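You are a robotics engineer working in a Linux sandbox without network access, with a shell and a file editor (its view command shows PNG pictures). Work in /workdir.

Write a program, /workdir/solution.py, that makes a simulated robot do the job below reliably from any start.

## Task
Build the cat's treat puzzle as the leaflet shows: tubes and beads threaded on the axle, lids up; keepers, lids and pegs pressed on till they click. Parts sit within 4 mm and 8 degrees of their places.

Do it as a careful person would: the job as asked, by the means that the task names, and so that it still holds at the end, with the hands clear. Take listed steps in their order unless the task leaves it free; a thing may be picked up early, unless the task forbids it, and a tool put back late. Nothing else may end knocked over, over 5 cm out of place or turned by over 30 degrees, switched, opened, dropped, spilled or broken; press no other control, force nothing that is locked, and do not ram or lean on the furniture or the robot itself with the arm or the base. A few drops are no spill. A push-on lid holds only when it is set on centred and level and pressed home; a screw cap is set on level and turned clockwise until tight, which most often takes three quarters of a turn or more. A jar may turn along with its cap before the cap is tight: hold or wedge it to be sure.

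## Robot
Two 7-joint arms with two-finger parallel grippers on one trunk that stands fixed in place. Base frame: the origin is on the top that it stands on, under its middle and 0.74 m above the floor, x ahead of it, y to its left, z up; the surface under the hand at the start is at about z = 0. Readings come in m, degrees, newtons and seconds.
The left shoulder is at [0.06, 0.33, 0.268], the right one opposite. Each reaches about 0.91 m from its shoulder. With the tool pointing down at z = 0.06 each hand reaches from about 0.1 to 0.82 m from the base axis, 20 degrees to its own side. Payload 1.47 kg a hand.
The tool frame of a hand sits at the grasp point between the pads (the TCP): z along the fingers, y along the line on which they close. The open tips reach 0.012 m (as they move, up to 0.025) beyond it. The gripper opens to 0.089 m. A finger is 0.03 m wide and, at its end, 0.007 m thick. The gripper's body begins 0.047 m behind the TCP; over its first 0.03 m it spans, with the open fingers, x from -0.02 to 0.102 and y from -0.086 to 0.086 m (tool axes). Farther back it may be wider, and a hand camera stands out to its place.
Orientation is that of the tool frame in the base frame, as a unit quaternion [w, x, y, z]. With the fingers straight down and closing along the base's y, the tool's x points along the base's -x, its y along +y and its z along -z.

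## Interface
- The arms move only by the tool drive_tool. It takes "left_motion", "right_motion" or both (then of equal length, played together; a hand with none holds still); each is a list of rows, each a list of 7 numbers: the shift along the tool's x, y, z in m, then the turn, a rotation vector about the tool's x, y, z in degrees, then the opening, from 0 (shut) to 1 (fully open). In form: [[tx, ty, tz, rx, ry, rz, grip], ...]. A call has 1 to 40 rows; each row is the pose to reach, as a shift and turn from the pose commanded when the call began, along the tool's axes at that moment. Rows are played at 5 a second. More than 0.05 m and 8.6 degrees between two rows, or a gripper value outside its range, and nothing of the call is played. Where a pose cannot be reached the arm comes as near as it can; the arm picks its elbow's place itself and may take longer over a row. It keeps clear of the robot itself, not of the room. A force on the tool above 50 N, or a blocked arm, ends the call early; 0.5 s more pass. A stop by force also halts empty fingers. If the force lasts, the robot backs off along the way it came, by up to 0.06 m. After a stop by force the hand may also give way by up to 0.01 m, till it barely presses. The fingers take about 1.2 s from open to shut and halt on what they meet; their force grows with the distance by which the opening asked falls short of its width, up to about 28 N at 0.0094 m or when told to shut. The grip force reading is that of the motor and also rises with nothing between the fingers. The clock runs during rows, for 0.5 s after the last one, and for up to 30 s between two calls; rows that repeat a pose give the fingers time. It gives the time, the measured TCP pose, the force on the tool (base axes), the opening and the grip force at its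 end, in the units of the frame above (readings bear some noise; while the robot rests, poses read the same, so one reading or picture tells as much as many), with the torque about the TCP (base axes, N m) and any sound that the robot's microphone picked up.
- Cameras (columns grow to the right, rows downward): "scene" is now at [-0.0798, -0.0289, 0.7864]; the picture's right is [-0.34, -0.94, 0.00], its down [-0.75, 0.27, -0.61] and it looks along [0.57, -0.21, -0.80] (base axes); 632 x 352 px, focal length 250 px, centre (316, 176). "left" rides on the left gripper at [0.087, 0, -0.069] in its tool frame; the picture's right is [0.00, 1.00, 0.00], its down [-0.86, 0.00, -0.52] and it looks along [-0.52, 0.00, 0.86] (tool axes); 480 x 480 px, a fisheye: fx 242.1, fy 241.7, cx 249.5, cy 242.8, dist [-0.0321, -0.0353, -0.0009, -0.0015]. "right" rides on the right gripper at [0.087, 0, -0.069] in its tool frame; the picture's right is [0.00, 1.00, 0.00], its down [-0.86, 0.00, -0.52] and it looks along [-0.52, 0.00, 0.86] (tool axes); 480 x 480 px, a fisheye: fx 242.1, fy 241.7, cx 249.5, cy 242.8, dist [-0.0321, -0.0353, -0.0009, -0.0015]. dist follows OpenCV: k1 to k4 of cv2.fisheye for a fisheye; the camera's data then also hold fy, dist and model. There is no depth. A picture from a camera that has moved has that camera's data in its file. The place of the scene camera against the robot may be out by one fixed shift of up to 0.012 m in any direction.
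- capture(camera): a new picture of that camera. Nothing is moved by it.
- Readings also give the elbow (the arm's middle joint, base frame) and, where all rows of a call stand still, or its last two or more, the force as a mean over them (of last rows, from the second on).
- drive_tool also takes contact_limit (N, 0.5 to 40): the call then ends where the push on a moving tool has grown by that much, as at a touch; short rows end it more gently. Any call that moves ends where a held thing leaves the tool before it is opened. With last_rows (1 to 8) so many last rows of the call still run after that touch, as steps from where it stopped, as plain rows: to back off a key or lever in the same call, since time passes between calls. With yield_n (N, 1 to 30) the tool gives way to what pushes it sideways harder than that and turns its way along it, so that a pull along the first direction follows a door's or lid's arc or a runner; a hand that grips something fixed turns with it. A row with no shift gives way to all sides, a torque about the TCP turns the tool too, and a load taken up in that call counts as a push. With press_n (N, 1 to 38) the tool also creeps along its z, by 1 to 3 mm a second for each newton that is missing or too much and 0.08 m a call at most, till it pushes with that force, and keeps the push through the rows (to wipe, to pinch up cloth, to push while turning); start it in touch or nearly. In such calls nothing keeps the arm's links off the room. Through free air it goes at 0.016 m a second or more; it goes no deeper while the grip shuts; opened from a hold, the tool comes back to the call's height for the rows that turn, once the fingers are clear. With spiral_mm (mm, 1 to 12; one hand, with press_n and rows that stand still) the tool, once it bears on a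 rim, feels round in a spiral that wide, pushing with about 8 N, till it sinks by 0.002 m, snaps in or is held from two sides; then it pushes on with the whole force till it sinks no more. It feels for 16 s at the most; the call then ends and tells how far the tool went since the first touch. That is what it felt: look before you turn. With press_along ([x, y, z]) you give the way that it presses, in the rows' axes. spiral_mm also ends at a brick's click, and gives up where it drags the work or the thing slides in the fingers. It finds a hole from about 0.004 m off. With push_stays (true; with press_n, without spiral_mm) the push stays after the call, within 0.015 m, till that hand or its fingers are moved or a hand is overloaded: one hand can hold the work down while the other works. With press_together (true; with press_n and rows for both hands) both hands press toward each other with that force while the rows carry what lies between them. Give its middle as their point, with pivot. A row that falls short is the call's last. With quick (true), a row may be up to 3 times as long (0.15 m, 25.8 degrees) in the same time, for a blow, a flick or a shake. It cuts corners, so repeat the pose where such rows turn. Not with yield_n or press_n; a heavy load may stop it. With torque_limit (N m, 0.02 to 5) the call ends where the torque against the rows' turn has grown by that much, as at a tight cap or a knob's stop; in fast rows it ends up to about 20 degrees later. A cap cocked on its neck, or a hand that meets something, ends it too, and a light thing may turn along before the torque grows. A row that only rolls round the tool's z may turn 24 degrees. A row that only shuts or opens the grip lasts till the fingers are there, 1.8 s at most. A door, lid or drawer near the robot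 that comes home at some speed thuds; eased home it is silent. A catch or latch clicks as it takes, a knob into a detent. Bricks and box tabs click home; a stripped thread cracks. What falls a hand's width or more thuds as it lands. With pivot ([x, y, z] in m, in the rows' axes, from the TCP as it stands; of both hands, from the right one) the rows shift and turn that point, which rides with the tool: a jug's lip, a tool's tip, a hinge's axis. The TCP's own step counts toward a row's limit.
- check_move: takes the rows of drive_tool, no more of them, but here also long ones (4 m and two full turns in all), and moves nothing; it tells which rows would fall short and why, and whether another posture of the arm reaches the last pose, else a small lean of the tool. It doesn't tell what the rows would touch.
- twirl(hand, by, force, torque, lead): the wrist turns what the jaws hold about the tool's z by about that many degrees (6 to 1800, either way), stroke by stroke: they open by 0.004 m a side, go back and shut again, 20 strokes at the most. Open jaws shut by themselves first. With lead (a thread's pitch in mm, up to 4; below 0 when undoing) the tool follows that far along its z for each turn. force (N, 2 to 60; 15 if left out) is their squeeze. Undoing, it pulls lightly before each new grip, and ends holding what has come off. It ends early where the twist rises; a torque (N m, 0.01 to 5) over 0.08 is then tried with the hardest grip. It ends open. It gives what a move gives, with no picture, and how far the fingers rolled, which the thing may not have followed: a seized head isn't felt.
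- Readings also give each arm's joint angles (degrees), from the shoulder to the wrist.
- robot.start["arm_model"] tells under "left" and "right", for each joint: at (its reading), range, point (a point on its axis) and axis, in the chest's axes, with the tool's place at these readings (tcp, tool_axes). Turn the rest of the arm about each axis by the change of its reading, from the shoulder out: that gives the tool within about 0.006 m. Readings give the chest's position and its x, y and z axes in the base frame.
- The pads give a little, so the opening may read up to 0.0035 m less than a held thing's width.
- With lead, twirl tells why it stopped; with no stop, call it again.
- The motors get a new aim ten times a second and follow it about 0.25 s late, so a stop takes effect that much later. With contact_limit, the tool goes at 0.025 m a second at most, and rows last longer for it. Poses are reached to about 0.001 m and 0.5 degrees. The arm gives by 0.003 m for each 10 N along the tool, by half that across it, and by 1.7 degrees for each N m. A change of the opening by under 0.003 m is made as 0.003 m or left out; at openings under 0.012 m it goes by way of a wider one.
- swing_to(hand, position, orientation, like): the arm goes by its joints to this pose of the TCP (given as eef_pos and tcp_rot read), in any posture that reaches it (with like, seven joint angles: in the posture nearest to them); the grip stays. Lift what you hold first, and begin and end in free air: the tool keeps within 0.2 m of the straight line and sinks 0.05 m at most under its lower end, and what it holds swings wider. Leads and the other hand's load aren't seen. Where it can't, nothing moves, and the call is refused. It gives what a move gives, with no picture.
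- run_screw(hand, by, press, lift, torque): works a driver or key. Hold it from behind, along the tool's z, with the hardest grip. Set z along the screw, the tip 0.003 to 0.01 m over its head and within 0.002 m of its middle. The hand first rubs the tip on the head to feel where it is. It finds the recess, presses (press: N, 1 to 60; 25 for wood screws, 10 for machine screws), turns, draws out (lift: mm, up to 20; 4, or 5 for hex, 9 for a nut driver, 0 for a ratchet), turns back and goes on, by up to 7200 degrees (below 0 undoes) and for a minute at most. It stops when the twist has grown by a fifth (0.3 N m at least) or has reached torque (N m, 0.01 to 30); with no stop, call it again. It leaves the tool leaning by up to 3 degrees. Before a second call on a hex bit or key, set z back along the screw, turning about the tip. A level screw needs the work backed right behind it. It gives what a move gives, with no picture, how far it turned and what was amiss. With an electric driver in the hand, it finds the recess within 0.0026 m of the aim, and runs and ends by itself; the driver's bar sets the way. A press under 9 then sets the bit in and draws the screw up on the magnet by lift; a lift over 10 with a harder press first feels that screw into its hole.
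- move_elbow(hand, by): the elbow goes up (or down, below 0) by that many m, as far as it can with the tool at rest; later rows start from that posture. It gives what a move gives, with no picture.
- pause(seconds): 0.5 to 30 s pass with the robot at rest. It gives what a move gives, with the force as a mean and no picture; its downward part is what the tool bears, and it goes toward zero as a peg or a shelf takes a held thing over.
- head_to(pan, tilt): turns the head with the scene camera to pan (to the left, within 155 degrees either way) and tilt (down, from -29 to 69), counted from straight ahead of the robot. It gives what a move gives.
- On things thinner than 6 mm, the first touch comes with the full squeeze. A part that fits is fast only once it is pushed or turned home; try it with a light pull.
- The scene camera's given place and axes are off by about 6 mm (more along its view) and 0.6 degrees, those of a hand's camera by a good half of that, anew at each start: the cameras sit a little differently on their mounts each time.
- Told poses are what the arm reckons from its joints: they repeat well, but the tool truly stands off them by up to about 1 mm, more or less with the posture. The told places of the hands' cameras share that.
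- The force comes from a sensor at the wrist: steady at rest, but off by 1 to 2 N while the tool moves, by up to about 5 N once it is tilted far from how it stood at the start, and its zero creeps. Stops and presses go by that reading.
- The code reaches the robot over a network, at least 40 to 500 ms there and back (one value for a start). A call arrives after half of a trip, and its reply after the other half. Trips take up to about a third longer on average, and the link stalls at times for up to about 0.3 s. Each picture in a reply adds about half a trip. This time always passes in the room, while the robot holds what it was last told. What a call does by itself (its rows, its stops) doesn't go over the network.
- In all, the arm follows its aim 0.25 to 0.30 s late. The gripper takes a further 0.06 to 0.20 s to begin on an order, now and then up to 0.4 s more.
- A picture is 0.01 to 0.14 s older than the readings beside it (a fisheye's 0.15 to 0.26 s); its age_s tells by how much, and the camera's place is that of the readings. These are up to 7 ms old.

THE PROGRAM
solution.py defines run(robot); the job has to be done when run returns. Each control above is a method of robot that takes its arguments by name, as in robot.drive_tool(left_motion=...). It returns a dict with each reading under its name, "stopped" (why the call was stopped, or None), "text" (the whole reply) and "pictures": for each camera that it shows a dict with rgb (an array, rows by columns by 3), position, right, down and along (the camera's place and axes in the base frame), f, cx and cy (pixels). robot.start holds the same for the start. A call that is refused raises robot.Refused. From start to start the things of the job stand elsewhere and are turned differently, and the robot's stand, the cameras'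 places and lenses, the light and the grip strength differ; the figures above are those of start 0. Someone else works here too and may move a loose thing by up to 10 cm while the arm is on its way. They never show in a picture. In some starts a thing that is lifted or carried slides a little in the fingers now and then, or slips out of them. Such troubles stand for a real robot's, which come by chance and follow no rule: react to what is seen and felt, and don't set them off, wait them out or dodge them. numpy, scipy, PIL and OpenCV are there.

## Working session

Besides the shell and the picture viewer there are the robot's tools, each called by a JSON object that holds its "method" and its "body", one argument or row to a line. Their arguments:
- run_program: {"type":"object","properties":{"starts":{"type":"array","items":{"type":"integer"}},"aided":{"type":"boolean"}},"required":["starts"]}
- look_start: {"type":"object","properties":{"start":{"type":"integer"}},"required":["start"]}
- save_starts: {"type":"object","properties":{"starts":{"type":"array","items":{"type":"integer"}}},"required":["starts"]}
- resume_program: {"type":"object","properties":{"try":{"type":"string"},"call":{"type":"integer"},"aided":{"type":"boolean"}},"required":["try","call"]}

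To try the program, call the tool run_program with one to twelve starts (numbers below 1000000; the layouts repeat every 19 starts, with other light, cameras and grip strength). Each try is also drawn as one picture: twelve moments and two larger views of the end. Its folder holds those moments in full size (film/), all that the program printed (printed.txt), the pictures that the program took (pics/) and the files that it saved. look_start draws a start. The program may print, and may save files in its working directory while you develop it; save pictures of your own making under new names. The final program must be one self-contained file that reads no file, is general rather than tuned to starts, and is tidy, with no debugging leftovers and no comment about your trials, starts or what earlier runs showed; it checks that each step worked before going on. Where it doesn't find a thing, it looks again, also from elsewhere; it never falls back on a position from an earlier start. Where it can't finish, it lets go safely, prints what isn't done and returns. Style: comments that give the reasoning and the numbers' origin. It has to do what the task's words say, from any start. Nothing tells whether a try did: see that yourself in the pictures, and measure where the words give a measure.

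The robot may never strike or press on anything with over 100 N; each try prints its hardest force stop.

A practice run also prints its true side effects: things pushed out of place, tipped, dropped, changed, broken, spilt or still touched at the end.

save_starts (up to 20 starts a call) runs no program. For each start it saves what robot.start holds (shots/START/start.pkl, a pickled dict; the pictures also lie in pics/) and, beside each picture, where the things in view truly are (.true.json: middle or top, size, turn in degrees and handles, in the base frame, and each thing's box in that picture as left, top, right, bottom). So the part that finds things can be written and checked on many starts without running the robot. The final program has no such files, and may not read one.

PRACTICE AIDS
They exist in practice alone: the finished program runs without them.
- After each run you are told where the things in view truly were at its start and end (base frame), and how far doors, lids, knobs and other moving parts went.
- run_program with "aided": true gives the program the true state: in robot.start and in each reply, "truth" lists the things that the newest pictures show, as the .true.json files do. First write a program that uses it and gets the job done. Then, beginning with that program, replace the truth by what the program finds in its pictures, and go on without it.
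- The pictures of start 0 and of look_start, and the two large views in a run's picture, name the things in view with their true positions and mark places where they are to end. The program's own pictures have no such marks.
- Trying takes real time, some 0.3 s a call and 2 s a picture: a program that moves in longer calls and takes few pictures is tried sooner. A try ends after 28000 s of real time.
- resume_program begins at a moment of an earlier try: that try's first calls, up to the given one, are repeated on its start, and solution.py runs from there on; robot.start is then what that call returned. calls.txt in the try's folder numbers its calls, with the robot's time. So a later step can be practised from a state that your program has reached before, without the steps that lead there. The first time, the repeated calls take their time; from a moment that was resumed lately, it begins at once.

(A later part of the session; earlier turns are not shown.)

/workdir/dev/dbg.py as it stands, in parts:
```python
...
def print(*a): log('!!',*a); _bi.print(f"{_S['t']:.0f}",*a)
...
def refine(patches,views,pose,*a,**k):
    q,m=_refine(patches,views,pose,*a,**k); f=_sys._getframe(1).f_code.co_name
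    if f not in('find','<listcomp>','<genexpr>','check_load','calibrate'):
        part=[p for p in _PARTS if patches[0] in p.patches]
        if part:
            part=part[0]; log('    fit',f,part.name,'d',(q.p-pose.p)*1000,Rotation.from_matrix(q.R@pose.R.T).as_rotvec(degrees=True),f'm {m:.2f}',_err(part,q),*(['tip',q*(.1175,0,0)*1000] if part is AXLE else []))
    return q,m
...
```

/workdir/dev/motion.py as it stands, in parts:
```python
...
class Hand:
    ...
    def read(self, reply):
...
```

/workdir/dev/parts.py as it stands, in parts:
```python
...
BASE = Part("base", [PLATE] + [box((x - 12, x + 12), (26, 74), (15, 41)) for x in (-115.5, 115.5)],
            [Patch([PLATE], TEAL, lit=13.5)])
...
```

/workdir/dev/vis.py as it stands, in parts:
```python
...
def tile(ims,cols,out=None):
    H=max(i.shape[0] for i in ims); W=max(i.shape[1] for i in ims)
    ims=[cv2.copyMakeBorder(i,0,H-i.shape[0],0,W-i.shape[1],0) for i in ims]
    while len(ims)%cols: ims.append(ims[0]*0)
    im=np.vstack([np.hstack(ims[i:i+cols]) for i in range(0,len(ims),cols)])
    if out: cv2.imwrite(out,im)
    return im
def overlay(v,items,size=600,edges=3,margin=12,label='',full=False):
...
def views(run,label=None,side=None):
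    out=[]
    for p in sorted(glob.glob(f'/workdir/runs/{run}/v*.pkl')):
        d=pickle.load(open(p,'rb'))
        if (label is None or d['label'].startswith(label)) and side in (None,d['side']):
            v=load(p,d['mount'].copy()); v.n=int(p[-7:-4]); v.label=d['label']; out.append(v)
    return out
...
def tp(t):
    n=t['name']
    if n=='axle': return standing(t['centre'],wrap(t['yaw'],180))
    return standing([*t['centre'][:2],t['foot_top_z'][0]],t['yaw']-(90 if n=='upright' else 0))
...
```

```bash
cd /workdir/dev; sed -n 1,340p job.py
```

```text
# ---------------------------------------------------------------- the job

# Places on the base (mm), by the leaflet. The base's x runs along the axle, from the orange tube to the purple one.
SOCKET, AXLE_HEIGHT, TUBE_PITCH = np.array([115.5, 50, 15]) * MM, 0.125, 0.076
STUDS = np.array([(-120, -68, 15), (-72, -36, 15), (-24, -68, 15), (24, -36, 15)]) * MM
RING = np.array([100, -52, 15]) * MM
# Where the hands search: the middle of the top, and its right and left thirds with the parts that lie there.
MIDDLE = np.array([0.53, -0.2, PLATE_TOP])
RIGHT_SIDE, RIGHT_KIT = np.array([0.54, -0.56, MAT]), [UPRIGHT] * 2 + [KEEPER] * 2 + [PEG] * 4 + [BEAD] * 2 + [CUP]
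LEFT_SIDE, LEFT_KIT = np.array([0.55, 0.13, MAT]), [AXLE, PURPLE, GREEN, ORANGE] + [LID] * 3
# Bare wood that both hands reach, between the left mat and the robot.
BARE = np.array([0.29, 0.18, TOP])
# Distance, yaw and pitch of the views of the base from which each camera's mount is worked out.
CALIBRATION = {"right": [(0.28, 0, -25), (0.25, 90, -15), (0.2, 45, 15), (0.25, -80, -15), (0.18, 0, -20)],
               "left": [(0.28, 0, -20), (0.28, 80, 0), (0.2, 20, -10), (0.27, -100, -31), (0.25, -50, -35)]}
# Offsets in steps for feeling round an opening that was missed: the aim itself, then two rings.
FEEL = np.array([(0, 0)] + [(r * np.cos(a), r * np.sin(a)) for r in (1, 2) for a in np.arange(6 * r) * np.pi / (3 * r)])
ALONG_X = turn(Y, 90)


class Unfinished(Exception):
    """A step failed at every attempt."""


class Thing:
    """One of the kit's parts. seat is its place on the base once it is there."""

    def __init__(self, part, pose):
        self.part, self.pose, self.known, self.seat = part, pose, False, None
        self.taken_from = None


class Job:
    def __init__(self, robot):
        self.left = Hand(robot, "left", tool((0.42, 0.52, 0.3), 0))
        self.right = Hand(robot, "right", tool((0.48, -0.52, 0.28), 0))
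        self.base = Thing(BASE, Pose(MIDDLE))
        self.kit = [Thing(part, Pose(RIGHT_SIDE)) for part in RIGHT_KIT] + [Thing(part, Pose(LEFT_SIDE)) for part in LEFT_KIT]
        self.train = Thing(TRAIN, Pose(BARE))
        self.kit.append(self.train)
        self.threaded, self.tube_places = [], {}
        self.bench, self.easel_end = None, 0.06
        self.axle = self.loose(AXLE)[0]

    def loose(self, part):
        return [thing for thing in self.kit if thing.part is part and not thing.seat and thing not in self.threaded]

    def placed(self, part):
        return [thing for thing in self.kit if thing.part is part and thing.seat]

    # ------------------------------------------------------------ getting about

    def clutter(self, *without):
        """Points on the known things, and on the leaflet's easel and the basin that stand before the robot."""
        easel = [(0.36 - 0.46 * z, y, z) for y in np.arange(self.easel_end, -0.5, -0.02) for z in np.arange(0, 0.29, 0.02)]
        basin = [(0.36, y, 0.1) for y in np.arange(-0.76, -0.44, 0.02)]
        return np.vstack([thing.pose * thing.part.skin for thing in [self.base] + self.kit
                          if thing.known and thing not in without] + [easel, basin])

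    def workable(self, p):
        return 0.34 < p[0] < 0.82 or 0.18 < p[0] < 0.82 and p[1] > self.easel_end + 0.03

    @staticmethod
    def clearance(solids, poses, points):
        near = [pose.inverse() * points[np.linalg.norm(points - pose.p, axis=1) < 0.28] for pose in poses]
        near = np.vstack(near + [[(1, 1, 1)]])
        return min(solid.distance(near).min() for solid in solids)

    def travel(self, hand, goal):
        """Up, across and down. A load stays as low as the things on the way allow, so that it can't fall far."""
        other = self.left if hand is self.right else self.right
        if not other.load and goal is not hand.rest and np.linalg.norm(other.pose.p - other.rest.p) > 0.02:
            self.travel(other, other.rest)
        points = self.clutter(hand.load)
        shape = hand_shape(max(hand.width, hand.opening)) + CAMERA_AND_WRIST

        def free(way):
            # Cradles and holders on the mats are under 25 mm high. An empty hand keeps above the tallest part.
            if hand.load:
                part, loads = hand.load.part, [pose * hand.in_hand for pose in way]
                high = min(part.floor(pose) for pose in loads) > 0.03 and self.clearance(part.solids, loads, points) > 0.015
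            else:
                high = way[0].p[2] > 0.18
            return high and self.clearance(shape, way, points) > 0.015 and all(hand.reaches(pose) for pose in way[3::4])

        def routes():
            for z in np.arange(max(hand.pose.p[2], goal.p[2]), 0.33, 0.012):
                start, end = (hand.nearest(Pose([*pose.p[:2], z], pose.R)) for pose in (hand.pose, goal))
                way = hand.path(start, end, 0.02)
                if len(way) < 2 or free([start] + way):
                    yield start, end
                for aside in (0.05, 0.1, 0.15) if hand.load and len(way) > 10 else ():
                    via = way[len(way) // 2].shifted(aside * X)
                    if free([start] + hand.path(start, via, 0.02) + hand.path(via, end, 0.02)):
                        yield start, via, end
            yield [hand.nearest(Pose([*pose.p[:2], 0.33], pose.R)) for pose in (hand.pose, goal)]
        if hand.twisted and not hand.load:
            hand.straighten()
        if not hand.head_for(*next(routes())) or hand.twisted and not hand.load:
            hand.straighten()
            hand.move(*next(routes()))
        if np.linalg.norm(hand.pose.p - goal.p) > 0.002:
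            hand.move(goal)
        hand.raise_elbow()

    def look(self, hand, pose=None):
        if pose:
            self.travel(hand, pose)
        hand.calm()
        view = hand.picture()
        view.screens += [(thing.part.solids, thing.pose, thing.part.patches) for thing in self.kit
                         if thing.known and np.linalg.norm((thing.pose.p - view.eye.p)[:2]) < 0.25]
        return view

    def overlook(self, hand, at, distance):
        at = np.array([max(at[0], 0.4 if at[1] < self.easel_end + 0.08 else 0.28), at[1], at[2]])
        x, y, _ = at - hand.shoulder
        return self.look(hand, hand.nearest(looking(at, distance, np.degrees(np.arctan2(y, x)))))

    # ------------------------------------------------------------ finding things

    def seek_base(self, views):
        """Its outline can't tell which way round it stands; its sockets are on the side of the robot."""
        shapes = [standing((0, 0, TOP), yaw) for yaw in range(0, 180, 6)]
        fits = [refine(BASE.patches, views, guess, (20, 20, 0, 0, 0, 8), reaches=(12, 5, 2))
                for guess in search(BASE.patches[0], views, self.base.pose.p, 0.2, shapes, 2)]
        pose, match = max(fits, key=lambda fitted: fitted[1], default=(None, 0))
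        if match < 0.4:
            raise Mishap("the base is not to be seen")
        self.put_base(pose)

    def put_base(self, pose):
        self.base.pose, self.base.known = standing([*pose.p[:2], TOP], pose.yaw), True
        for thing in self.kit:
            if thing.seat:
                thing.pose = self.base.pose * thing.seat

    def check_base(self, hand, view):
        """Bring the base's place up to date. Returns how far it has moved."""
        before = self.base.pose
        pose, match = refine(BASE.patches, [view], before, (5, 5, 0, 0, 0, 3))
        if match > 0.55:
            self.put_base(pose)
        else:
            self.seek_base([self.overlook(hand, before.p, 0.36)])
            return np.inf
        return np.linalg.norm(self.base.pose * SOCKET - before * SOCKET)

    def calibrate(self, hand):
        """The camera sits some 4 mm and 0.4 degrees off its told place; only the true one makes all views agree."""
        self.seek_base([self.overlook(hand, self.base.pose.p, 0.34)])
        at = self.base.pose.p + PLATE_TOP * Z + (0.05 * Y if hand is self.left else 0)
        views = [self.look(hand, hand.nearest(looking(at, *sight))) for sight in CALIBRATION[hand.side]]

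        def arrange(u):
            hand.mount[:] = u[:6] * np.repeat([0.004, 0.007], 3)
            pose = self.base.pose.nudged(np.r_[u[6:9] * (0.01, 0.01, 0.001), 0, 0, u[9] * 0.05])
            return [(BASE.patches[0], view, pose) for view in views] + [(OPEN_FINGERS, view, view.hand) for view in views]
        u, _ = fit(arrange, 10, (14, 8, 4, 2))
        pose = arrange(u)[0][2]
        if min(refine(BASE.patches, [view], pose, (0.1, 0, 0, 0, 0, 0), reaches=(2,))[1] for view in views) < 0.5:
            hand.mount[:] = 0
            raise Mishap("the views of the base don't agree")
        self.put_base(pose)

    def survey(self, hand, around, things):
        """Find the things in pairs of views from above, and from other sides as long as one is missing."""
        for way, distance in ((Y, 0.33), (X, 0.33), (X + Y, 0.3), (X - Y, 0.38)):
            missing = [thing for thing in things if not thing.known]
            if not missing:
                return
            views = [self.overlook(hand, around + side * 0.06 * way, distance) for side in (-1, 1)]
            for part in dict.fromkeys(thing.part for thing in missing):
                kind = [thing for thing in self.kit if thing.part is part]
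                wanted = [thing for thing in missing if thing.part is part]
                for pose, match in part.find(views, around, 0.22, len(kind) + 3):
                    if wanted and match > 0.7 and self.workable(pose.p) and not any(
                            thing.known and np.linalg.norm((thing.pose.p - pose.p)[:2]) < 0.016 for thing in kind):
                        wanted[0].pose, wanted[0].known = pose, True
                        wanted.pop(0)
        missing = [thing.part.name for thing in things if not thing.known]
        if missing:
            raise Mishap("not found: " + ", ".join(missing))

    def lay_out_bench(self):
        """The line on which the axle is threaded: its tip at the bench's origin, the rest along x. It runs aslant,
        so that the right wrist stays in front of the easel, and leaves room for the last tube at the top's left edge."""
        view = self.overlook(self.left, BARE, 0.36)
        steps, lanes = np.arange(0, 0.3, 0.002), np.arange(-0.04, 0.041, 0.01)

        def bare(way):
            places = BARE + steps[:, None] * way + lanes[:, None, None] * np.cross(Z, way)
            return np.median(steps[np.argmax(WOOD(view.sample(view.project(places))) < 0.5, axis=1)])
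        left, right, ahead = bare(Y), bare(-Y), bare(X)
        if left + right < 0.33 or ahead < 0.05:
            raise Mishap("no room to thread the axle")
        self.bench = standing(BARE + (min(ahead - 0.085, 0.05), left - 0.19, 0), 100)
        self.easel_end = BARE[1] - right + 0.01

    # ------------------------------------------------------------ taking and leaving

    def grasp(self, hand, thing, towards, pitches, leeway):
        """The hand's pose and opening for taking thing: in reach, clear of the rest, its heading near towards."""
        part = thing.part
        yaws = thing.pose.yaw + np.arange(0, 360, part.period) if part.period else towards + np.arange(0, 360, 15)
        yaws = yaws[abs(wrap(yaws - towards)) <= leeway]
        options = sorted((abs(wrap(yaw - towards)) + 4 * abs(pitch - pitches[0]), yaw, pitch) for yaw in yaws for pitch in pitches)
        points, best = self.clutter(thing), None
        for _, yaw, pitch in options:
            pose = tool(standing(thing.pose.p, yaw) * part.pinch, yaw, pitch)
            pose.p[2] += max(0, part.floor(thing.pose) + 0.0015 - (pose * fingertips(part.width))[:, 2].min())
            if hand.reaches(pose) and hand.reaches(pose.shifted(0.12 * Z)):
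                for opening in part.width + np.array([0.018, 0.009]):
                    room = self.clearance(hand_shape(opening) + CAMERA_AND_WRIST,
                                          [pose.shifted(z * Z) for z in (0, 0.02, 0.04, 0.06)], points)
                    if room > 0.003:
                        return pose, opening
                    if not best or room > best[0]:
                        best = room, pose, opening
        return best and best[1:]

    def approach(self, hand, thing, towards, pitches=None, leeway=180):
        """Hover over thing and look, until it is seen where the hand is about to take it. Returns the grasp."""
        part = thing.part
        for _ in range(4):
            if not thing.known:
                self.survey(hand, np.r_[thing.pose.p[:2], MAT], [thing])
            plan = self.grasp(hand, thing, towards, pitches or part.pitches, leeway)
            if not plan:
                return None
            pose, hand.opening = plan
            top = thing.pose.p[2] + part.height
            view = self.look(hand, pose.shifted((top + 0.03 - (pose * fingertips(part.width))[:, 2].min()) * Z))
            seen, match = part.check(view, thing.pose)
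            moved = np.linalg.norm(seen.p - thing.pose.p)
            thing.known = match > 0.55
            if thing.known:
                thing.pose = seen
                if moved < 0.008:
                    return self.grasp(hand, thing, heading(pose), pitches or part.pitches, leeway)[0], view
        raise Mishap(f"the {part.name} is not where it seemed to be")

    def close_on(self, hand, thing, pose):
        part = thing.part
        hand.move(pose.shifted((hand.pose.p[2] - pose.p[2] - 0.015) * Z))
        if hand.touch(pose, step=0.005) > 0.003:
            raise Mishap(f"the fingers met something on the way down to the {part.name}")
        opening = hand.opening
        hand.grip(0)
        if abs(hand.width - part.width) > 0.004:
            hand.grip(opening)
            raise Mishap(f"the fingers didn't close on the {part.name}")
        # The fingers centre the part between them and square up its flat sides.
        yaw = heading(hand.pose)
        if part.period and part not in (UPRIGHT, KEEPER, AXLE):
            yaw += wrap(thing.pose.yaw - yaw, 180)
        held = hand.pose.inverse() * standing(thing.pose.p, yaw)
        hand.load, hand.in_hand = thing, Pose(held.p * (1, 0, 1), held.R)
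        thing.taken_from = hand.pose * hand.in_hand

    def take(self, hand, thing, towards, pitches=None, leeway=180):
        """Pick thing up. What the right hand can't reach, the left one brings to the bench first."""
        plan = self.approach(hand, thing, towards, pitches, leeway)
        if not plan and hand is self.right and not self.left.load:
            self.bring(self.left, thing, self.free_spot(thing))
            plan = self.approach(hand, thing, towards, pitches, leeway)
        if not plan:
            raise Mishap(f"the {thing.part.name} is out of reach")
        self.close_on(hand, thing, plan[0])

    def check_load(self, hand, view):
        """A load may slide down in the fingers; believe it where that fits the picture clearly better."""
        load = hand.load
        frame = standing(hand.pose.p, heading(hand.pose))
        fits = [refine(load.part.patches, [view], load.pose.shifted(-drop * Z), (0.3, 0.3, 0.5, 0, 0.5, 0), frame, (3, 2))
                for drop in np.arange(0, 0.035, 0.002)]
        pose, match = max(fits, key=lambda fitted: fitted[1])
        if match > max(0.5, fits[0][1] + 0.2):
            load.pose, hand.in_hand = pose, hand.pose.inverse() * pose

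    def holding(self, hand, pose):
        """The hand's pose that puts its load at pose."""
        return pose * hand.in_hand.inverse()

    def let_go(self, hand, spare=0.018):
        thing, hand.load = hand.load, None
        hand.grip(thing.part.width + spare)
        above = thing.pose * thing.part.skin
        rise = above[:, 2].max() + 0.03 - (hand.pose * fingertips(thing.part.width))[:, 2].min()
        hand.move(hand.pose.shifted(rise * Z), step=0.02)

    def set_down(self, hand, pose):
        goal = self.holding(hand, pose)
        self.travel(hand, goal.shifted(0.04 * Z))
        hand.touch(goal.shifted(-0.004 * Z))
        hand.load.pose = Pose([*hand.load.pose.p[:2], pose.p[2]], pose.R)
        self.let_go(hand)

    def free_spot(self, thing):
        points = self.clutter(thing)
        spots = [self.bench * (x, y, 0) for x in (0.06, 0.09, 0.03, 0.12, 0, -0.03) for y in (0, 0.03)]
        room = [min(np.linalg.norm((points - spot)[:, :2], axis=1).min(), 0.06) for spot in spots]
        return Pose(spots[np.argmax(room)], self.bench.R)

    def bring(self, hand, thing, pose, pitches=None):
        self.take(hand, thing, pose.yaw, pitches)
        self.set_down(hand, pose)

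    # ------------------------------------------------------------ fitting parts to the base

    def carry_over(self, seat, gap):
        """Bring the right hand's load to gap above its seat, wherever the base is by then. Returns the hand's goal."""
        hand = self.right
        for _ in range(4):
            self.travel(hand, self.holding(hand, self.base.pose * seat).shifted((gap + 0.03) * Z))
            view = self.look(hand)
            self.check_load(hand, view)
            if self.check_base(hand, view) < 0.005:
                return self.holding(hand, self.base.pose * seat)
        raise Mishap("the base's place stays in doubt")

    def lower(self, goal, gap, snug):
        """Lower the load into a seat whose rim is gap higher; it is in once it gets within snug of goal."""
        hand = self.right
        for offset in FEEL[:7]:
            aim = goal.shifted(np.r_[offset * 0.0018, 0])
            # The arm overshoots by half a millimetre the way it goes, so the last stages all go straight down.
            hand.move(aim.shifted((gap + 0.02) * Z), step=0.01)
            short = hand.touch(aim.shifted(-0.006 * Z), step=0.0025) - 0.006
            if snug < short < gap - 0.004:
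                self.press(9, short)
            if hand.pose.p[2] - goal.p[2] < snug:
                return
            hand.move(hand.pose.shifted((gap + 0.004 - short) * Z), step=0.005)
        raise Mishap(f"the {hand.load.part.name} doesn't go in")

    def press(self, force, depth):
        """Push down until a click, at most with this force and this far. Returns whether it clicked."""
```

```bash
cd /workdir/dev; sed -n 341,700p job.py
```

```text
        hand = self.right
        start, idle, clicked = hand.pose, hand.force, False
        inward = unit((hand.shoulder - start.p) * (1, 1, 0))
        for _ in range(18):
            push, sunk = hand.force - idle, start.p[2] - hand.pose.p[2]
            if clicked or push[2] > force or sunk > depth or hand.reply["stopped"] and push[2] > 15:
                break
            # Under load the arm gives outwards by 0.4 of what it gives upwards; what is left is steered out.
            astray = 0.6 * (start.p - hand.pose.p) + 0.12 * MM * push
            lean = Rotation.from_matrix(start.R @ hand.pose.R.T).as_rotvec(degrees=True)
            shift = astray * (1, 1, 0) + 0.0022 * (0.35 * inward * (push[2] > 2) - Z)
            clicked = hand.steer(Pose(hand.aim.p + shift, turn(lean, 0.6) @ hand.aim.R)).get("heard") == "snap"
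        hand.steer(hand.pose)
        return clicked

    def click_home(self, thing, seat, gap, snug):
        """Set the load on its seat and press it till it clicks: in the grip as far as friction holds, then with shut fingers."""
        hand = self.right
        goal = self.carry_over(seat, gap)
        self.lower(goal, gap, snug)
        clicked = self.press(37, hand.pose.p[2] - goal.p[2] + 0.001)
        self.settle(thing, seat)
        if not clicked:
            hand.grip(0)
            top = tool(thing.pose.p + (thing.part.height + fingertips(0)[0, 2]) * Z, heading(hand.pose))
            hand.move(top.shifted((snug + 0.012) * Z), step=0.01)
            hand.touch(top.shifted(-0.002 * Z), step=0.002)
            clicked = self.press(42, snug + 0.003)
            hand.move(top.shifted(0.04 * Z), step=0.02)
        if not clicked:
            thing.seat = None
            raise Mishap(f"the {thing.part.name} didn't click")

    def settle(self, thing, seat):
        thing.seat, thing.pose = seat, self.base.pose * seat
        self.let_go(self.right, spare=0.014)

    def confirm(self, thing):
        view = self.look(self.right)
        self.check_base(self.right, view)
        pose, match = thing.part.check(view, thing.pose)
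        if match < 0.4 or np.linalg.norm(pose.p - thing.pose.p) > 0.004:
            thing.seat, thing.known = None, False
            raise Mishap(f"the {thing.part.name} doesn't sit in its place")

    def pocket_side(self, thing):
        """+1 if the upright's pocket opens towards its y. Seen from above, the pocket is darker than its back wall."""
        view = self.look(self.right, looking(thing.pose.p + UPRIGHT.height * Z, 0.16, wrap(thing.pose.yaw, 180)))
        pose, match = UPRIGHT.check(view, thing.pose)
        thing.known = match > 0.55
        if not thing.known:
            raise Mishap("the upright is not where it seemed to be")
        thing.pose = pose
        line = np.array([(x, y, 128) for x in range(-3, 4) for y in np.arange(4.5, 8, 0.5)]) * MM
        shade = [darkness(view.sample(view.project(pose * (line * (1, side, 1))))).mean() for side in (1, -1)]
        return 1 if shade[0] > shade[1] else -1

    def fit_upright(self):
        thing = max(self.loose(UPRIGHT), key=lambda thing: thing.pose.p[0])
        self.survey(self.right, np.r_[thing.pose.p[:2], MAT], [thing])
        thing.pose = standing(thing.pose.p, wrap(thing.pose.yaw, 180))
        # It goes in with its y along the base's x, so one with the pocket towards y belongs at the base's -x end.
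        end = -self.pocket_side(thing)
        if any(other.seat.p[0] * end > 0 for other in self.placed(UPRIGHT)):
            end, thing.pose = -end, standing(thing.pose.p, thing.pose.yaw + 180)
        plan = self.approach(self.right, thing, thing.pose.yaw, leeway=90)
        if not plan:
            raise Mishap("the upright is out of reach")
        self.close_on(self.right, thing, plan[0])
        seat = standing(SOCKET * (end, 1, 1), -90)
        self.lower(self.carry_over(seat, 0.026), 0.026, 0.003)
        self.settle(thing, seat)
        self.confirm(thing)

    def fit_keeper(self, end):
        thing = self.loose(KEEPER)[0]
        self.take(self.right, thing, 90)
        self.click_home(thing, standing(SOCKET * (end, 1, 0) + 0.1363 * Z), 0.007, 0.004)

    def fit_lid(self, part):
        thing = min(self.loose(LID), key=lambda thing: np.linalg.norm(thing.pose.p - self.right.shoulder))
        self.take(self.right, thing, 90, pitches=(0,))
        self.click_home(thing, self.train.seat.shifted((self.tube_places[part], 0, 0.0814)), 0.007, 0.004)

    def fit_peg(self, stud):
        thing = self.loose(PEG)[0]
        self.take(self.right, thing, 0)
        self.click_home(thing, standing(stud, -90), 0.01, 0.0085)

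    def fit_cup(self):
        thing = self.loose(CUP)[0]
        self.take(self.right, thing, 0)
        seat = standing(RING, -90)
        self.lower(self.carry_over(seat, 0.007), 0.007, 0.003)
        self.settle(thing, seat)
        self.confirm(thing)

    # ------------------------------------------------------------ threading

    def axle_tip(self):
        """A frame at the axle's free end, x pointing back along it."""
        return self.axle.pose * Pose((0.1175, 0, 0), turn(Z, 180))

    def sight(self, at, tubes):
        """Two views, from either side of the bench's line, that bring the tubes' places up to date."""
        views = [self.look(self.right, looking(at + self.bench.R @ (0, side, 0), 0.19, self.bench.yaw)) for side in (0.03, -0.07)]
        for thing in tubes:
            pose, match = refine(thing.part.patches, views, thing.pose, (4, 4, 0, 0, 0, 6), reaches=(9, 4, 2))
            thing.known = match > 0.5
            thing.pose = pose if thing.known else thing.pose
        return views

    def sight_axle(self, *tubes):
        """Measure the axle, which can only slide and swivel in the left hand's grip."""
        tip = self.axle_tip()
        views = self.sight(tip * (-0.04, 0, 0), tubes)
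        pose, match = refine(AXLE.patches, views, self.axle.pose, (4, 0.5, 0.3, 0, 0.6, 1), Pose(self.left.pose.p, tip.R), reaches=(12, 6, 3, 2))
        if match < 0.5:
            raise Mishap("the axle's tip is not to be seen")
        self.axle.pose, self.left.in_hand = pose, self.left.pose.inverse() * pose

    def present_axle(self):
        """The left hand holds the axle by its last 24 mm, just above the tubes' bores. Its tip starts 2 mm higher,
        since it droops in the grip until it rests in the first tube."""
        line = self.bench * Pose(HUB + 0.0026 * Z, turn(Y, 0.5)) * Pose((0.1175, 0, 0), turn(Z, 180))
        if not self.left.load:
            self.take(self.left, self.axle, 0, leeway=90)
            self.left.move(self.left.pose.shifted(0.03 * Z), step=0.008)
            self.travel(self.left, self.holding(self.left, line))
        self.sight_axle()
        self.left.move(self.holding(self.left, line), step=0.003)

    def thread(self, thing, bore, length, free):
        """Push the right hand's load on until free of the axle shows behind it. bore: its bore's middle and x axis."""
        hand, tip = self.right, self.axle_tip()
        way, rise = tip.R[:, 0], tip.R[2, 0]

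        def at(depth, offset=(0, 0)):
            """The hand's pose with the load's front this far on."""
            middle = tip * (depth - length / 2, *offset)
            middle[2] = max(tip.p[2] + offset[1] + rise * max(depth - length / 2, 0), bore.p[2] + 0.0003)
            return self.holding(hand, standing(middle, tip.yaw) * bore.inverse())
        self.travel(hand, at(-0.018))
        self.check_load(hand, self.look(hand))
        hand.move(at(-0.011), step=0.003)
        hand.move(at(-0.004), step=0.003)
        idle = hand.force
        # Pressing and sliding at once would drag the tip along, so each try is a straight peck.
        for offset in FEEL * 0.0018:
            hand.steer(at(-0.003, offset))
            for depth in (0.002, 0.0045, 0.007):
                hand.steer(at(depth, offset))
                blocked = (idle - hand.force) @ way > 3
                if blocked:
                    hand.steer(at(-0.003, offset))
                    break
            if not blocked:
                break
        else:
            raise Mishap(f"the {thing.part.name} doesn't go on the axle")
        for depth in np.linspace(0.007, length + free, int((length + free) / 0.008) + 1)[1:]:
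            push = tip.R.T @ (hand.force - idle)
            if push[0] < -10:
                break
            offset = offset + 0.25 * MM * push[1:]
            hand.steer(at(depth, offset))
        hand.steer(hand.pose)
        self.let_go(hand, spare=0.012)
        self.threaded.append(thing)
        front = (tip.inverse() * (thing.pose * bore.p))[0] + length / 2
        for ahead in self.threaded[-2::-1]:
            size = BEAD.height if ahead.part is BEAD else 0.056
            middle = (tip.inverse() * (ahead.pose * (HUB if size > 0.02 else BEAD.height / 2 * Z)))[0]
            ahead.pose = ahead.pose.shifted(max(0, front + size / 2 - middle) * self.bench.R[:, 0])
            front = max(front + size, middle + size / 2)
        if thing.part is not BEAD:
            thing.pose = standing([*thing.pose.p[:2], TOP], tip.yaw)

    def stand_ready(self, hand, thing):
        """Stand a tube on the bench, in line with the axle and 22 mm short of its tip."""
        ready = self.bench * Pose((-0.05, 0, 0))
        if not thing.known or np.linalg.norm(thing.pose.p - ready.p) > 0.015:
            self.bring(hand, thing, ready, (0, -15, -30, -40))

    def thread_tube(self, part, free):
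        thing = self.loose(part)[0]
        self.stand_ready(self.right, thing)
        self.sight_axle(thing)
        self.take(self.right, thing, self.bench.yaw, (-20,), 90)
        self.right.move(self.right.pose.shifted(0.002 * Z))
        self.thread(thing, Pose(HUB), 0.056, free)

    def thread_bead(self):
        """Taken with the hand leaning by 45 degrees one way and held leaning the other way, its bore lies level."""
        thing = self.loose(BEAD)[0]
        self.sight_axle(self.threaded[-1])
        self.take(self.right, thing, 0)
        self.thread(thing, Pose(BEAD.height / 2 * Z, turn(Z, 180) @ ALONG_X), BEAD.height, 0.026)

    def advance_axle(self):
        """Push the axle 33 mm further through its parts, to make room for the last tube."""
        self.bench = self.bench * Pose((-0.033, 0, 0))
        self.left.move(self.left.pose.shifted(-0.033 * self.bench.R[:, 0]), step=0.003)

    def centre_axle(self):
        """The parts take 206 of the axle's 235 mm. The right hand holds them back while the left one
        shifts its grip and pushes the axle on until 14.5 mm stand out at either end."""
        left, last, along = self.left, self.threaded[-1], self.bench.R[:, 0]

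        def lacking():
            return 0.0145 + 0.028 - (self.axle_tip().inverse() * last.pose.p)[0]
        self.take(self.right, last, self.bench.yaw, (-20,), 90)
        by, left.load = lacking(), None
        left.grip(0.02)
        left.move(left.pose.shifted(max(by, 0) * along), step=0.004)
        left.grip(0)
        left.load, left.in_hand = self.axle, left.pose.inverse() * self.axle.pose
        left.move(left.pose.shifted(-by * along), step=0.003)
        self.let_go(self.right, spare=0.012)
        self.sight_axle(last)
        if abs(lacking()) > 0.002:
            raise Mishap("the axle doesn't stand out evenly")

    def free_axle(self):
        """From here on the axle and its parts count as one."""
        left, away = self.left, 0.015 * self.bench.R[:, 0]
        self.train.pose, self.train.known = standing([*self.axle.pose.p[:2], TOP], self.axle_tip().yaw), True
        for thing in self.threaded + [self.axle]:
            thing.known = False
        left.load = None
        left.grip(0.03)
        left.move(left.pose.shifted(away), left.pose.shifted(away + 0.1 * Z), step=0.02)

    def hang_axle(self):
        seat = Pose(SOCKET[1] * Y + (AXLE_HEIGHT - 0.0005) * Z - HUB)
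        self.take(self.right, self.train, self.bench.yaw)
        self.lower(self.carry_over(seat, 0.024), 0.024, 0.004)
        self.settle(self.train, seat)
        self.confirm(self.train)

    def space_tubes(self):
        """Measure where the tubes hang, and slide the one that is furthest from its place until all are within 2 mm."""
        hand, train = self.right, self.train
        for _ in range(5):
            view = self.look(hand, looking(train.pose * (HUB - 0.03 * Y), 0.2, self.base.pose.yaw - 90))
            self.check_base(hand, view)
            for (part, place), patch in zip(TUBES.items(), TRAIN.patches):
                pose, match = refine([patch], [view], train.pose, (4, 0.5, 0.5, 3, 0, 0), train.pose * Pose(HUB))
                if match < 0.4:
                    raise Mishap(f"the {part.name} is not to be seen on the axle")
                self.tube_places[part] = 0.075 * place + (train.pose.inverse() * (pose * HUB))[0]
            part = max(TUBES, key=lambda part: abs(TUBES[part] * TUBE_PITCH - self.tube_places[part]))
            by = TUBES[part] * TUBE_PITCH - self.tube_places[part]
            if abs(by) < 0.002:
                return
            thing = Thing(part, train.pose * Pose(self.tube_places[part] * X))
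            grasp, hand.opening = tool(thing.pose.p + 0.075 * Z, self.base.pose.yaw), 0.058
            self.travel(hand, grasp.shifted(0.06 * Z))
            self.close_on(hand, thing, grasp)
            hand.steer(hand.aim.shifted(by * self.base.pose.R[:, 0]))
            self.let_go(hand)
        raise Mishap("the tubes don't stay in their places")

    # ------------------------------------------------------------ the leaflet's steps

    def attempt(self, step, *args):
        for again in range(5):
            try:
                if again:
                    self.recover()
                return step(*args)
            except Mishap as mishap:
                print(f"{step.__name__}: {mishap}")
        raise Unfinished(step.__name__)

    def recover(self):
        hand = self.right
        if hand.load:
            hand.move(hand.pose.shifted(0.04 * Z), step=0.01)
            self.set_down(hand, hand.load.taken_from)

    def build(self):
        self.left.swing(self.left.rest)
        self.right.swing(self.right.rest)
        self.attempt(self.calibrate, self.right)
        self.attempt(self.survey, self.right, RIGHT_SIDE, self.kit[:len(RIGHT_KIT)])
        self.attempt(self.calibrate, self.left)
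        self.attempt(self.survey, self.left, LEFT_SIDE, self.kit[len(RIGHT_KIT):-1])
        self.attempt(self.lay_out_bench)
        for _ in range(2):
            self.attempt(self.fit_upright)
        self.attempt(self.stand_ready, self.left, self.loose(PURPLE)[0])
        self.attempt(self.present_axle)
        for part in PURPLE, GREEN:
            self.attempt(self.thread_tube, part, 0.045)
            self.attempt(self.thread_bead)
        self.attempt(self.advance_axle)
        self.attempt(self.thread_tube, ORANGE, 0.003)
        self.attempt(self.centre_axle)
        self.attempt(self.free_axle)
        self.attempt(self.hang_axle)
        self.attempt(self.space_tubes)
        for end in (-1, 1):
            self.attempt(self.fit_keeper, end)
        for part in ORANGE, GREEN, PURPLE:
            self.attempt(self.fit_lid, part)
        for stud in STUDS:
            self.attempt(self.fit_peg, stud)
        self.attempt(self.fit_cup)


def run(robot):
    job = Job(robot)
    try:
        job.build()
    except Unfinished as step:
        print("Not done:", step)
    for hand in job.right, job.left:
        if not hand.load:
            job.travel(hand, hand.rest)
```

```bash
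cd /workdir/dev; cat dbg.py vis.py ed.py hook.py; nproc; free -g
```

```text
import pickle, sys as _sys, traceback as _tb, base64 as _b64, builtins as _bi
np.set_printoptions(precision=1,suppress=True,linewidth=250)
_log=open('log.txt','w',buffering=1); _S={'calls':0,'pics':0,'t':0,'truth':None,'att':0,'job':None}; _known={}
def log(*a): _bi.print(f"{_S['t']:6.0f} c{_S['calls']}",*a,file=_log)
def print(*a): log('!!',*a); _bi.print(f"{_S['t']:.0f}",*a)
def _who(k=2): return '<'.join(f.name for f in _tb.extract_stack()[::-1] if f.name[0] not in '_<' and f.name not in('attempt','build','run','look','log') and f.filename==_who.__code__.co_filename)[:60]
def _watch(truth):
    if truth: _S['truth']=truth
    for t in truth or []:
        c=np.r_[t['centre'],t.get('tilt',0)/1000]; K=_known.setdefault(t['name'],[])
        if not any(np.linalg.norm(c-k)<0.0025 for k in K):
            if _S['pics']>14: log(f"      truth {t['name']} {t['centre']} yaw {t['yaw']} tilt {t.get('tilt')}")
            K.append(c)
class _Robot:
    def __init__(s,r): s.r=r; s.start=dict(r.start); s.Refused=r.Refused
    def __getattr__(s,n):
        def _call(**k):
            rep=getattr(s.r,n)(**k); _S['calls']+=1; _S['t']=rep.get('time',_S['t'])
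            if n in('move_elbow','swing_to'): log('  ',n,k.get('hand'),k.get('by'),np.round(rep[k['hand']+'_joint angles']))
            if rep.get('stopped') or rep.get('heard'): log('   STOP' if rep.get('stopped') else '   HEARD',(rep.get('stopped') or '')[:70],rep.get('heard'),_who())
            return rep
        return _call
def _picture(h):
    r=h.robot.capture(camera=h.side); pic=r['pictures'][h.side]; _S['pics']+=1; j=_S['job']; label=_who()
    pickle.dump({'pic':pic,'truth':r.get('truth'),'side':h.side,'mount':h.mount.copy(),'label':label,'state':{'p':h.pose.p,'R':h.pose.R,'w':h.width},
       'things':[(t.part.name,t.pose.p,t.pose.R,t.known) for t in [j.base]+j.kit]},open(f"v{_S['pics']:03d}.pkl",'wb'))
    log(f"  pic {_S['pics']} {h.side[0]} {label}"); _watch(r.get('truth'))
    v=View(pic,h.pose,h.mount); v.screens.append((hand_shape(h.width),h.pose,[OPEN_FINGERS])); return v
Hand.picture=_picture
_KEY={'threaded axle':'green treat tube','upright':'upright','keeper':'axle keeper','lid':'tube lid','peg':'maze peg','bead':'spacer bead','cup':'paw cup','axle':'axle','base':'cat puzzle base','green tube':'green treat tube','orange tube':'orange treat tube','purple tube':'purple treat tube'}
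def _err(part,pose):
    T=[t for t in _S['truth'] or [] if t['name']==_KEY[part.name]]
    if not T: return ''
    c=pose*((0,0,0) if part is AXLE else (0,0,part.height/2)); t=min(T,key=lambda t:np.linalg.norm(t['centre']-c))
    return (f"true z {t['foot_top_z']} " if part is AXLE else '')+'vs truth '+str(np.r_[(c-t['centre'])*1000,wrap(pose.yaw-t['yaw']+(90 if part is UPRIGHT else 0),180) if part.period else 0])
_PARTS=[BASE,UPRIGHT,KEEPER,LID,PEG,BEAD,CUP,ORANGE,GREEN,PURPLE,AXLE,TRAIN]
_refine=refine
def refine(patches,views,pose,*a,**k):
    q,m=_refine(patches,views,pose,*a,**k); f=_sys._getframe(1).f_code.co_name
    if f not in('find','<listcomp>','<genexpr>','check_load','calibrate'):
        part=[p for p in _PARTS if patches[0] in p.patches]
        if part:
            part=part[0]; log('    fit',f,part.name,'d',(q.p-pose.p)*1000,Rotation.from_matrix(q.R@pose.R.T).as_rotvec(degrees=True),f'm {m:.2f}',_err(part,q),*(['tip',q*(.1175,0,0)*1000] if part is AXLE else []))
    return q,m
def _wrap(cls,name,after):
    f=getattr(cls,name)
    def _g(s,*a,**k):
        r=f(s,*a,**k); after(s,r,*a); return r
    _g.__name__=name; setattr(cls,name,_g)
_wrap(Rod,'check',lambda s,r,*a:log('    rod',f'm {r[1]:.2f}',_err(AXLE,r[0])))
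_wrap(Hand,'steer',lambda s,r,*a:log('     steer',s.pose.p*1000,'lag',(s.aim.p-s.pose.p)*1000,'F',s.force,'M',np.array(r[s.side+'_moment'])*10,*(['FL',np.array(r['left_wrist_force'])] if _S['job'].left.load else [])))
_wrap(Hand,'touch',lambda s,r,*a:log(f'    touch {_who()[:22]} short {r*1000:.1f}',s.pose.p*1000,'F',s.force))
_wrap(Hand,'grip',lambda s,r,*a:log(f'    grip {a[0]:.3f} w {s.width}','F',s.force,'J',np.round(s.reply[s.side+'_joint angles']).astype(int)))
_wrap(Job,'calibrate',lambda s,r,h:log(' CAL',h.side,h.mount*1000,_err(BASE,s.base.pose)))
_wrap(Job,'lay_out_bench',lambda s,r:log(' BENCH',s.bench.p*1000,s.easel_end))
_wrap(Job,'pocket_side',lambda s,r,t:log(' pocket',r,t.pose.yaw))
def _load(s,h,v):
    before=h.load.pose; _check_load(s,h,v); q,m=_refine(h.load.part.patches,[v],h.load.pose,(0.5,1.5,4,0,1,0),standing(h.pose.p,heading(h.pose)))
    log('    load',h.load.part.name,'slid',(h.load.pose.p-before.p)*1000,'refit',(q.p-h.load.pose.p)*1000,f'm {m:.2f}',_err(h.load.part,h.load.pose))
_check_load=Job.check_load; Job.check_load=_load
def _found(s,r,views,around,radius,count): log('    find',s.name,*[f'{m:.2f} {_err(s,p).split('truth')[-1] or p.p*1000}' for p,m in r if m>0.4])
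_wrap(Part,'find',_found); _wrap(Rod,'find',_found)
def _state(j):
    P=lambda p:p and (p.p.tolist(),p.R.tolist())
    return {'att':_S['att'],'things':[(P(t.pose),t.known,P(t.seat)) for t in [j.base]+j.kit],'threaded':[j.kit.index(t) for t in j.threaded],'places':[float(j.tube_places.get(p,0)) for p in TUBES],'bench':P(j.bench),'easel':float(j.easel_end),
      'hands':[(h.mount.tolist(),h.load and j.kit.index(h.load),P(h.in_hand),float(h.opening),h.load is not None) for h in(j.left,j.right)],'start':{k:j.left.robot.start[k] for k in('arm_model','chest position')}}
def _restore(j,d):
    P=lambda p:p and Pose(*p)
    for t,(p,k,s) in zip([j.base]+j.kit,d['things']): t.pose,t.known,t.seat=P(p),k,P(s)
    j.threaded=[j.kit[i] for i in d['threaded']]; j.tube_places=dict(zip(TUBES,d.get('places',[]))); j.bench=P(d['bench']); j.easel_end=d['easel']
    for h,(m,l,ih,o,has) in zip((j.left,j.right),d['hands']): h.mount[:]=m; h.load=j.kit[l] if has else None; h.in_hand=P(ih); h.opening=o
_attempt=Job.attempt
def _att(j,step,*a):
    _S['att']+=1
    if RESUME and _S['att']<RESUME['att']: return
    if RESUME and _S['att']==RESUME['att']: _restore(j,RESUME); Hand.swing=_swing
    if _S['att']==HOOK_AT: hook(j)
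    if _S['att']==STOP_AT: raise Unfinished('stop')
    log('STEP',_S['att'],step.__name__,*[getattr(x,'name',getattr(x,'side','')) for x in a]); pickle.dump(_state(j),open(f"ck{_S['att']:02d}_c{_S['calls']}.pkl",'wb'))
    return _attempt(j,step,*a)
Job.attempt=_att
_init=Job.__init__; _swing=Hand.swing
def _jinit(j,robot): _S['job']=j; _init(j,robot)
Job.__init__=_jinit
_run=run
def run(robot):
    r=_Robot(robot)
    if RESUME: r.start.update(RESUME['start']); Hand.swing=lambda *a:None; _S['pics']=300
    try: _run(r)
    except Exception: print(_tb.format_exc()[-900:])
    print('end',_S['calls'],'calls',_S['pics'],'pics')
RESUME=None; HOOK_AT=STOP_AT=0
import pickle,time,glob,json
exec(open('/workdir/dev/core.py').read()); exec(open('/workdir/dev/parts.py').read()); exec(open('/workdir/dev/motion.py').read())
np.set_printoptions(precision=4,suppress=True,linewidth=170)
def load(p,cal=None):
    d=pickle.load(open(p,'rb')); v=View(d['pic'],Pose(d['state']['p'],d['state']['R']),np.zeros(6) if cal is None else cal); v.state=d.get('state'); v.truth=d.get('truth'); v.d=d
    if v.state: v.hand=Pose(v.state['p'],v.state['R']); v.screens=[(hand_shape(v.state["w"]),v.hand,[OPEN_FINGERS])]
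    return v
def plane(s,o,ex,ey,w,h,res):
    a,b=np.meshgrid(np.arange(-w/2,w/2,res),np.arange(-h/2,h/2,res))
    uv=s.project(np.array(o)+a[...,None]*np.array(ex)+b[...,None]*np.array(ey)).astype(np.float32)
    return cv2.remap(s.rgb,uv[...,0],uv[...,1],cv2.INTER_CUBIC).clip(0,255).astype(np.uint8)
def grid(im,w,h,res,step=0.005):
    im=im[:,:,::-1].copy(); o=im.copy()
    for k in range(-int(w/2/step),int(w/2/step)+1):
        x=int(round((k*step+w/2)/res)); cv2.line(o,(x,0),(x,im.shape[0]),(255,255,0) if k else (0,0,255),1)
        if k%2==0:
            for q in(im,o): cv2.putText(q,str(int(round(k*step*1000))),(x+2,12),0,0.4,(0,0,255),1)
    for k in range(-int(h/2/step),int(h/2/step)+1):
        y=int(round((k*step+h/2)/res)); cv2.line(o,(0,y),(im.shape[1],y),(255,255,0) if k else (0,0,255),1)
        if k%2==0:
            for q in(im,o): cv2.putText(q,str(int(round(k*step*1000))),(2,y-2),0,0.4,(0,0,255),1)
    return cv2.addWeighted(im,0.7,o,0.3,0)
def tile(ims,cols,out=None):
    H=max(i.shape[0] for i in ims); W=max(i.shape[1] for i in ims)
    ims=[cv2.copyMakeBorder(i,0,H-i.shape[0],0,W-i.shape[1],0) for i in ims]
    while len(ims)%cols: ims.append(ims[0]*0)
    im=np.vstack([np.hstack(ims[i:i+cols]) for i in range(0,len(ims),cols)])
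    if out: cv2.imwrite(out,im)
    return im
def overlay(v,items,size=600,edges=3,margin=12,label='',full=False):
    px=np.vstack([p.outline(v,q)[1] for p,q in items]+[np.zeros((0,2))])
    if len(px)==0 or full: px=np.array([[0,0],[479,479]]); margin=0
    lo,hi=px.min(0)-margin,px.max(0)+margin; c=(lo+hi)/2; s=size/max(hi-lo)
    M=np.array([[s,0,size/2-s*c[0]],[0,s,size/2-s*c[1]]])
    im=cv2.warpAffine(v.rgb,M,(size,size),flags=cv2.INTER_CUBIC).clip(0,255).astype(np.uint8)[:,:,::-1].copy()
    T=lambda u:tuple(np.round((u*s+M[:,2])*8).astype(int))
    for p,q in items:
        for u in p.outline(v,q)[1]: cv2.circle(im,T(u),10,(255,0,255),-1,cv2.LINE_AA,3)
        if edges:
            for u in p.edges(v,q,edges)[1]: cv2.circle(im,T(u),8,(0,255,0),-1,cv2.LINE_AA,3)
    cv2.putText(im,label,(5,18),0,0.5,(0,255,255),2)
    return im
def views(run,label=None,side=None):
    out=[]
    for p in sorted(glob.glob(f'/workdir/runs/{run}/v*.pkl')):
        d=pickle.load(open(p,'rb'))
        if (label is None or d['label'].startswith(label)) and side in (None,d['side']):
            v=load(p,d['mount'].copy()); v.n=int(p[-7:-4]); v.label=d['label']; out.append(v)
    return out
def true(v,name): return [standing([*t['centre'][:2],t['foot_top_z'][0]],t['yaw']) for t in v.truth if name in t['name']]

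def tp(t):
    n=t['name']
    if n=='axle': return standing(t['centre'],wrap(t['yaw'],180))
    return standing([*t['centre'][:2],t['foot_top_z'][0]],t['yaw']-(90 if n=='upright' else 0))
KEY={'upright':'upright','keeper':'axle keeper','lid':'tube lid','peg':'maze peg','bead':'spacer bead','cup':'paw cup','axle':'axle','base':'cat puzzle base','green tube':'green treat tube','orange tube':'orange treat tube','purple tube':'purple treat tube'}
def err(truth,part,pose):
    T=[tp(t) for t in truth if t['name']==KEY[part.name]]
    if not T: return None
    t=min(T,key=lambda t:np.linalg.norm(t.p-pose.p))
    return np.r_[(pose.p-t.p)*1000,wrap(pose.yaw-t.yaw,180) if part.period else 0].round(1)
def recal(run,side='right'):
    V=views(run,None,side); C=[v for v in V if v.label=='calibrate'][-5:]
    base=Pose(*C[-1].d['things'][0][1:3]); mount=np.zeros(6)
    for v in V: v.mount=mount
    def arrange(u):
        mount[:]=u[:6]*np.repeat([0.004,0.007],3)
        pose=base.nudged(np.r_[u[6:9]*(0.01,0.01,0.001),0,0,u[9]*0.05])
        return [(BASE.patches[0],v,pose) for v in C]+[(OPEN_FINGERS,v,v.hand) for v in C]
    arrange(fit(arrange,10,(14,8,4,2))[0]); return V
PARTS={p.name:p for p in [BASE,UPRIGHT,KEEPER,LID,PEG,BEAD,CUP,ORANGE,GREEN,PURPLE,AXLE,TRAIN]}
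def things(v,name): return [Pose(p,R) for n,p,R,k in v.d['things'] if n==name]
def screens(v):
    v.screens=v.screens[:1]+[(PARTS[n].solids,Pose(p,R),PARTS[n].patches) for n,p,R,k in v.d['things'][1:] if k and np.linalg.norm((p-v.eye.p)[:2])<0.25]
def sub(f,a,b,n=1):
    s=open('/workdir/dev/'+f).read(); assert s.count(a)>=1,(f,a); open('/workdir/dev/'+f,'w').write(s.replace(a,b) if n==0 else s.replace(a,b,n))
def between(f,a,b,new):
    s=open('/workdir/dev/'+f).read(); i=s.index(a); j=s.index(b,i); open('/workdir/dev/'+f,'w').write(s[:i]+new+s[j:])
HOOK_AT=6
def hook(j):
    h=j.right
    j.travel(h,tool([0.47,-0.25,0.26],0,45)); j.look(h); h.move(tool([0.40,-0.17,0.22],0,35)); j.look(h); h.move(tool([0.5,-0.3,0.28],0,0))
2
               total        used        free      shared  buff/cache   available
Mem:               3           0           3           0           0           3
Swap:              0           0           0
```

```bash
cd /workdir/dev; mkdir -p bak018; cp core.py parts.py motion.py job.py dbg.py bak018/; sed -n 1,60p ../runs/018_start11/log.txt | cut -c1-200
```

```text
     3 c1    swing_to left None [-26. -14.  -1. 120.  -0.  74. -28.]
     6 c2    swing_to right None [-31.  -3.   7. 112.   0.  72. -25.]
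     6 c2 STEP 1 calibrate right
    11 c6   pic 1 r overlook<calibrate
    11 c6     fit seek_base base d [-0.6  0.2  0. ] [ 0.   0.  -2.9] m 1.00 vs truth [ 3.4  0.2 -0.5  0.1]
    11 c6     fit seek_base base d [4. 4. 0.] [0.  0.  3.2] m 0.37 vs truth [ 38.  -62.   -0.5 -89.8]
    17 c10   pic 2 r calibrate
    23 c14   pic 3 r calibrate
    28 c18   pic 4 r calibrate
    35 c22   pic 5 r calibrate
    41 c26   pic 6 r calibrate
    41 c26  CAL right [ 0.2  2.4  3.9 -2.5 -1.4  1.4] vs truth [-0.4 -0.8 -0.5  0.1]
    41 c26 STEP 2 survey right  
    46 c29   pic 7 r overlook<survey
    50 c32   pic 8 r overlook<survey
    50 c32     find upright 0.97  [-0.5 -0.2  0.  -0.3] 0.97  [-0.5 -0.2  0.  -0.3] 0.69  [ -1.3  -4.5   0.  -14.7] 0.48  [-15.2 -12.9   0.   82.6]
    50 c32     find keeper 0.96  [-0.3 -0.1 -0.8 -0.1] 0.95  [-0.5  0.2 -0.8 -0.1] 0.94  [-0.5  0.2 -0.8 -0.1] 0.94  [-0.5  0.2 -0.8 -0.2] 0.94  [-0.5  0.2 -0.8 -0.1]
    50 c32     find peg 1.00  [59.4  0.1  0.   0. ] 1.00  [-0.5 -0.1  0.   0. ] 1.00  [19.4 51.9  0.   0. ] 1.00  [79.3 51.4  0.   0. ]
    50 c32     find bead 1.00  [-1.  -0.  -0.5  0. ] 0.95  [-0.9 -0.2 -0.5  0. ]
    50 c32     find cup
    56 c35   pic 9 r overlook<survey
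    59 c38   pic 10 r overlook<survey
    59 c38     find upright 0.98  [-0.4 -0.1  0.   0.3] 0.45  [ 19.7 100.6   0.   51.7]
    59 c38     find cup 0.94  [-0.8 -0.1  0.3  0. ]
    59 c38 STEP 3 calibrate left
    70 c43   pic 11 l overlook<calibrate
    70 c43     fit seek_base base d [1.9 3.6 0. ] [0.  0.  4.4] m 0.34 vs truth [ 4.5  2.9 -0.5  1.4]
    70 c43     fit seek_base base d [4.1 3.5 0. ] [0. 0. 3.] m 0.37 vs truth [ 42.7 -57.3  -0.5 -90. ]
    70 c43 !! calibrate: the base is not to be seen
    73 c46   pic 12 l overlook<calibrate
    73 c46     fit seek_base base d [2.4 4.7 0. ] [0.  0.  4.2] m 0.38 vs truth [ 5.   4.  -0.5  1.2]
    73 c46     fit seek_base base d [4.  3.4 0. ] [0. 0. 3.] m 0.37 vs truth [ 42.6 -57.3  -0.5 -90. ]
    73 c46 !! calibrate: the base is not to be seen
    77 c49   pic 13 l overlook<calibrate
    77 c49     fit seek_base base d [2.5 4.7 0. ] [0.  0.  4.1] m 0.37 vs truth [ 5.   4.  -0.5  1.1]
    77 c49     fit seek_base base d [4.1 3.4 0. ] [0. 0. 3.] m 0.37 vs truth [ 42.6 -57.3  -0.5 -90. ]
    77 c49 !! calibrate: the base is not to be seen
    81 c52   pic 14 l overlook<calibrate
    81 c52     fit seek_base base d [1.8 3.2 0. ] [0.  0.  4.4] m 0.32 vs truth [ 4.4  2.4 -0.5  1.4]
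    81 c52     fit seek_base base d [4.  3.3 0. ] [0. 0. 3.] m 0.37 vs truth [ 42.6 -57.5  -0.5  90. ]
    81 c52 !! calibrate: the base is not to be seen
    84 c55   pic 15 l overlook<calibrate
    84 c55     fit seek_base base d [2.6 4.5 0. ] [0.  0.  4.1] m 0.37 vs truth [ 5.1  3.7 -0.5  1.1]
    84 c55     fit seek_base base d [4.1 3.3 0. ] [0. 0. 3.] m 0.37 vs truth [ 42.7 -57.5  -0.5  90. ]
    84 c55 !! calibrate: the base is not to be seen
    84 c55 !! Not done: calibrate
    91 c57 !! end 57 calls 15 pics
```

```bash
cd /workdir/dev; cat > t40.py <<'E'
exec(open('vis.py').read())
V=views('018_start11')
ims=[]
for v in V:
    if v.n in (1,11,12):
        t=[tp(t) for t in v.truth if t['name']=='cat puzzle base'][0]
        print(v.n,v.side,v.label,t.p,t.yaw)
        q,m=refine(BASE.patches,[v],t,(20,20,0,0,0,8),reaches=(12,5,2)); print(m,q.p-t.p)
        ims.append(overlay(v,[(BASE.patches[0],q)],size=600,label=str(v.n)))
tile(ims,3,'/workdir/v/a.png')
E
python t40.py
```

```text
Traceback (most recent call last):
  File "/workdir/dev/t40.py", line 7, in <module>
    print(v.n,v.side,v.label,t.p,t.yaw)
              ^^^^^^
AttributeError: 'View' object has no attribute 'side'
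```

```bash
cd /workdir/dev; sed -i 's/v.n,v.side,v.label/v.n,v.label/' t40.py; python t40.py
```

```text
1 overlook<calibrate [ 0.562 -0.209  0.   ] 75.0
1.0 [0.0033 0.0002 0.    ]
11 overlook<calibrate [ 0.562 -0.209  0.   ] 75.0
0.35294117647058826 [0.0043 0.0034 0.    ]
12 overlook<calibrate [ 0.562 -0.209  0.   ] 75.0
0.2792452830188679 [0.0048 0.0044 0.    ]
```

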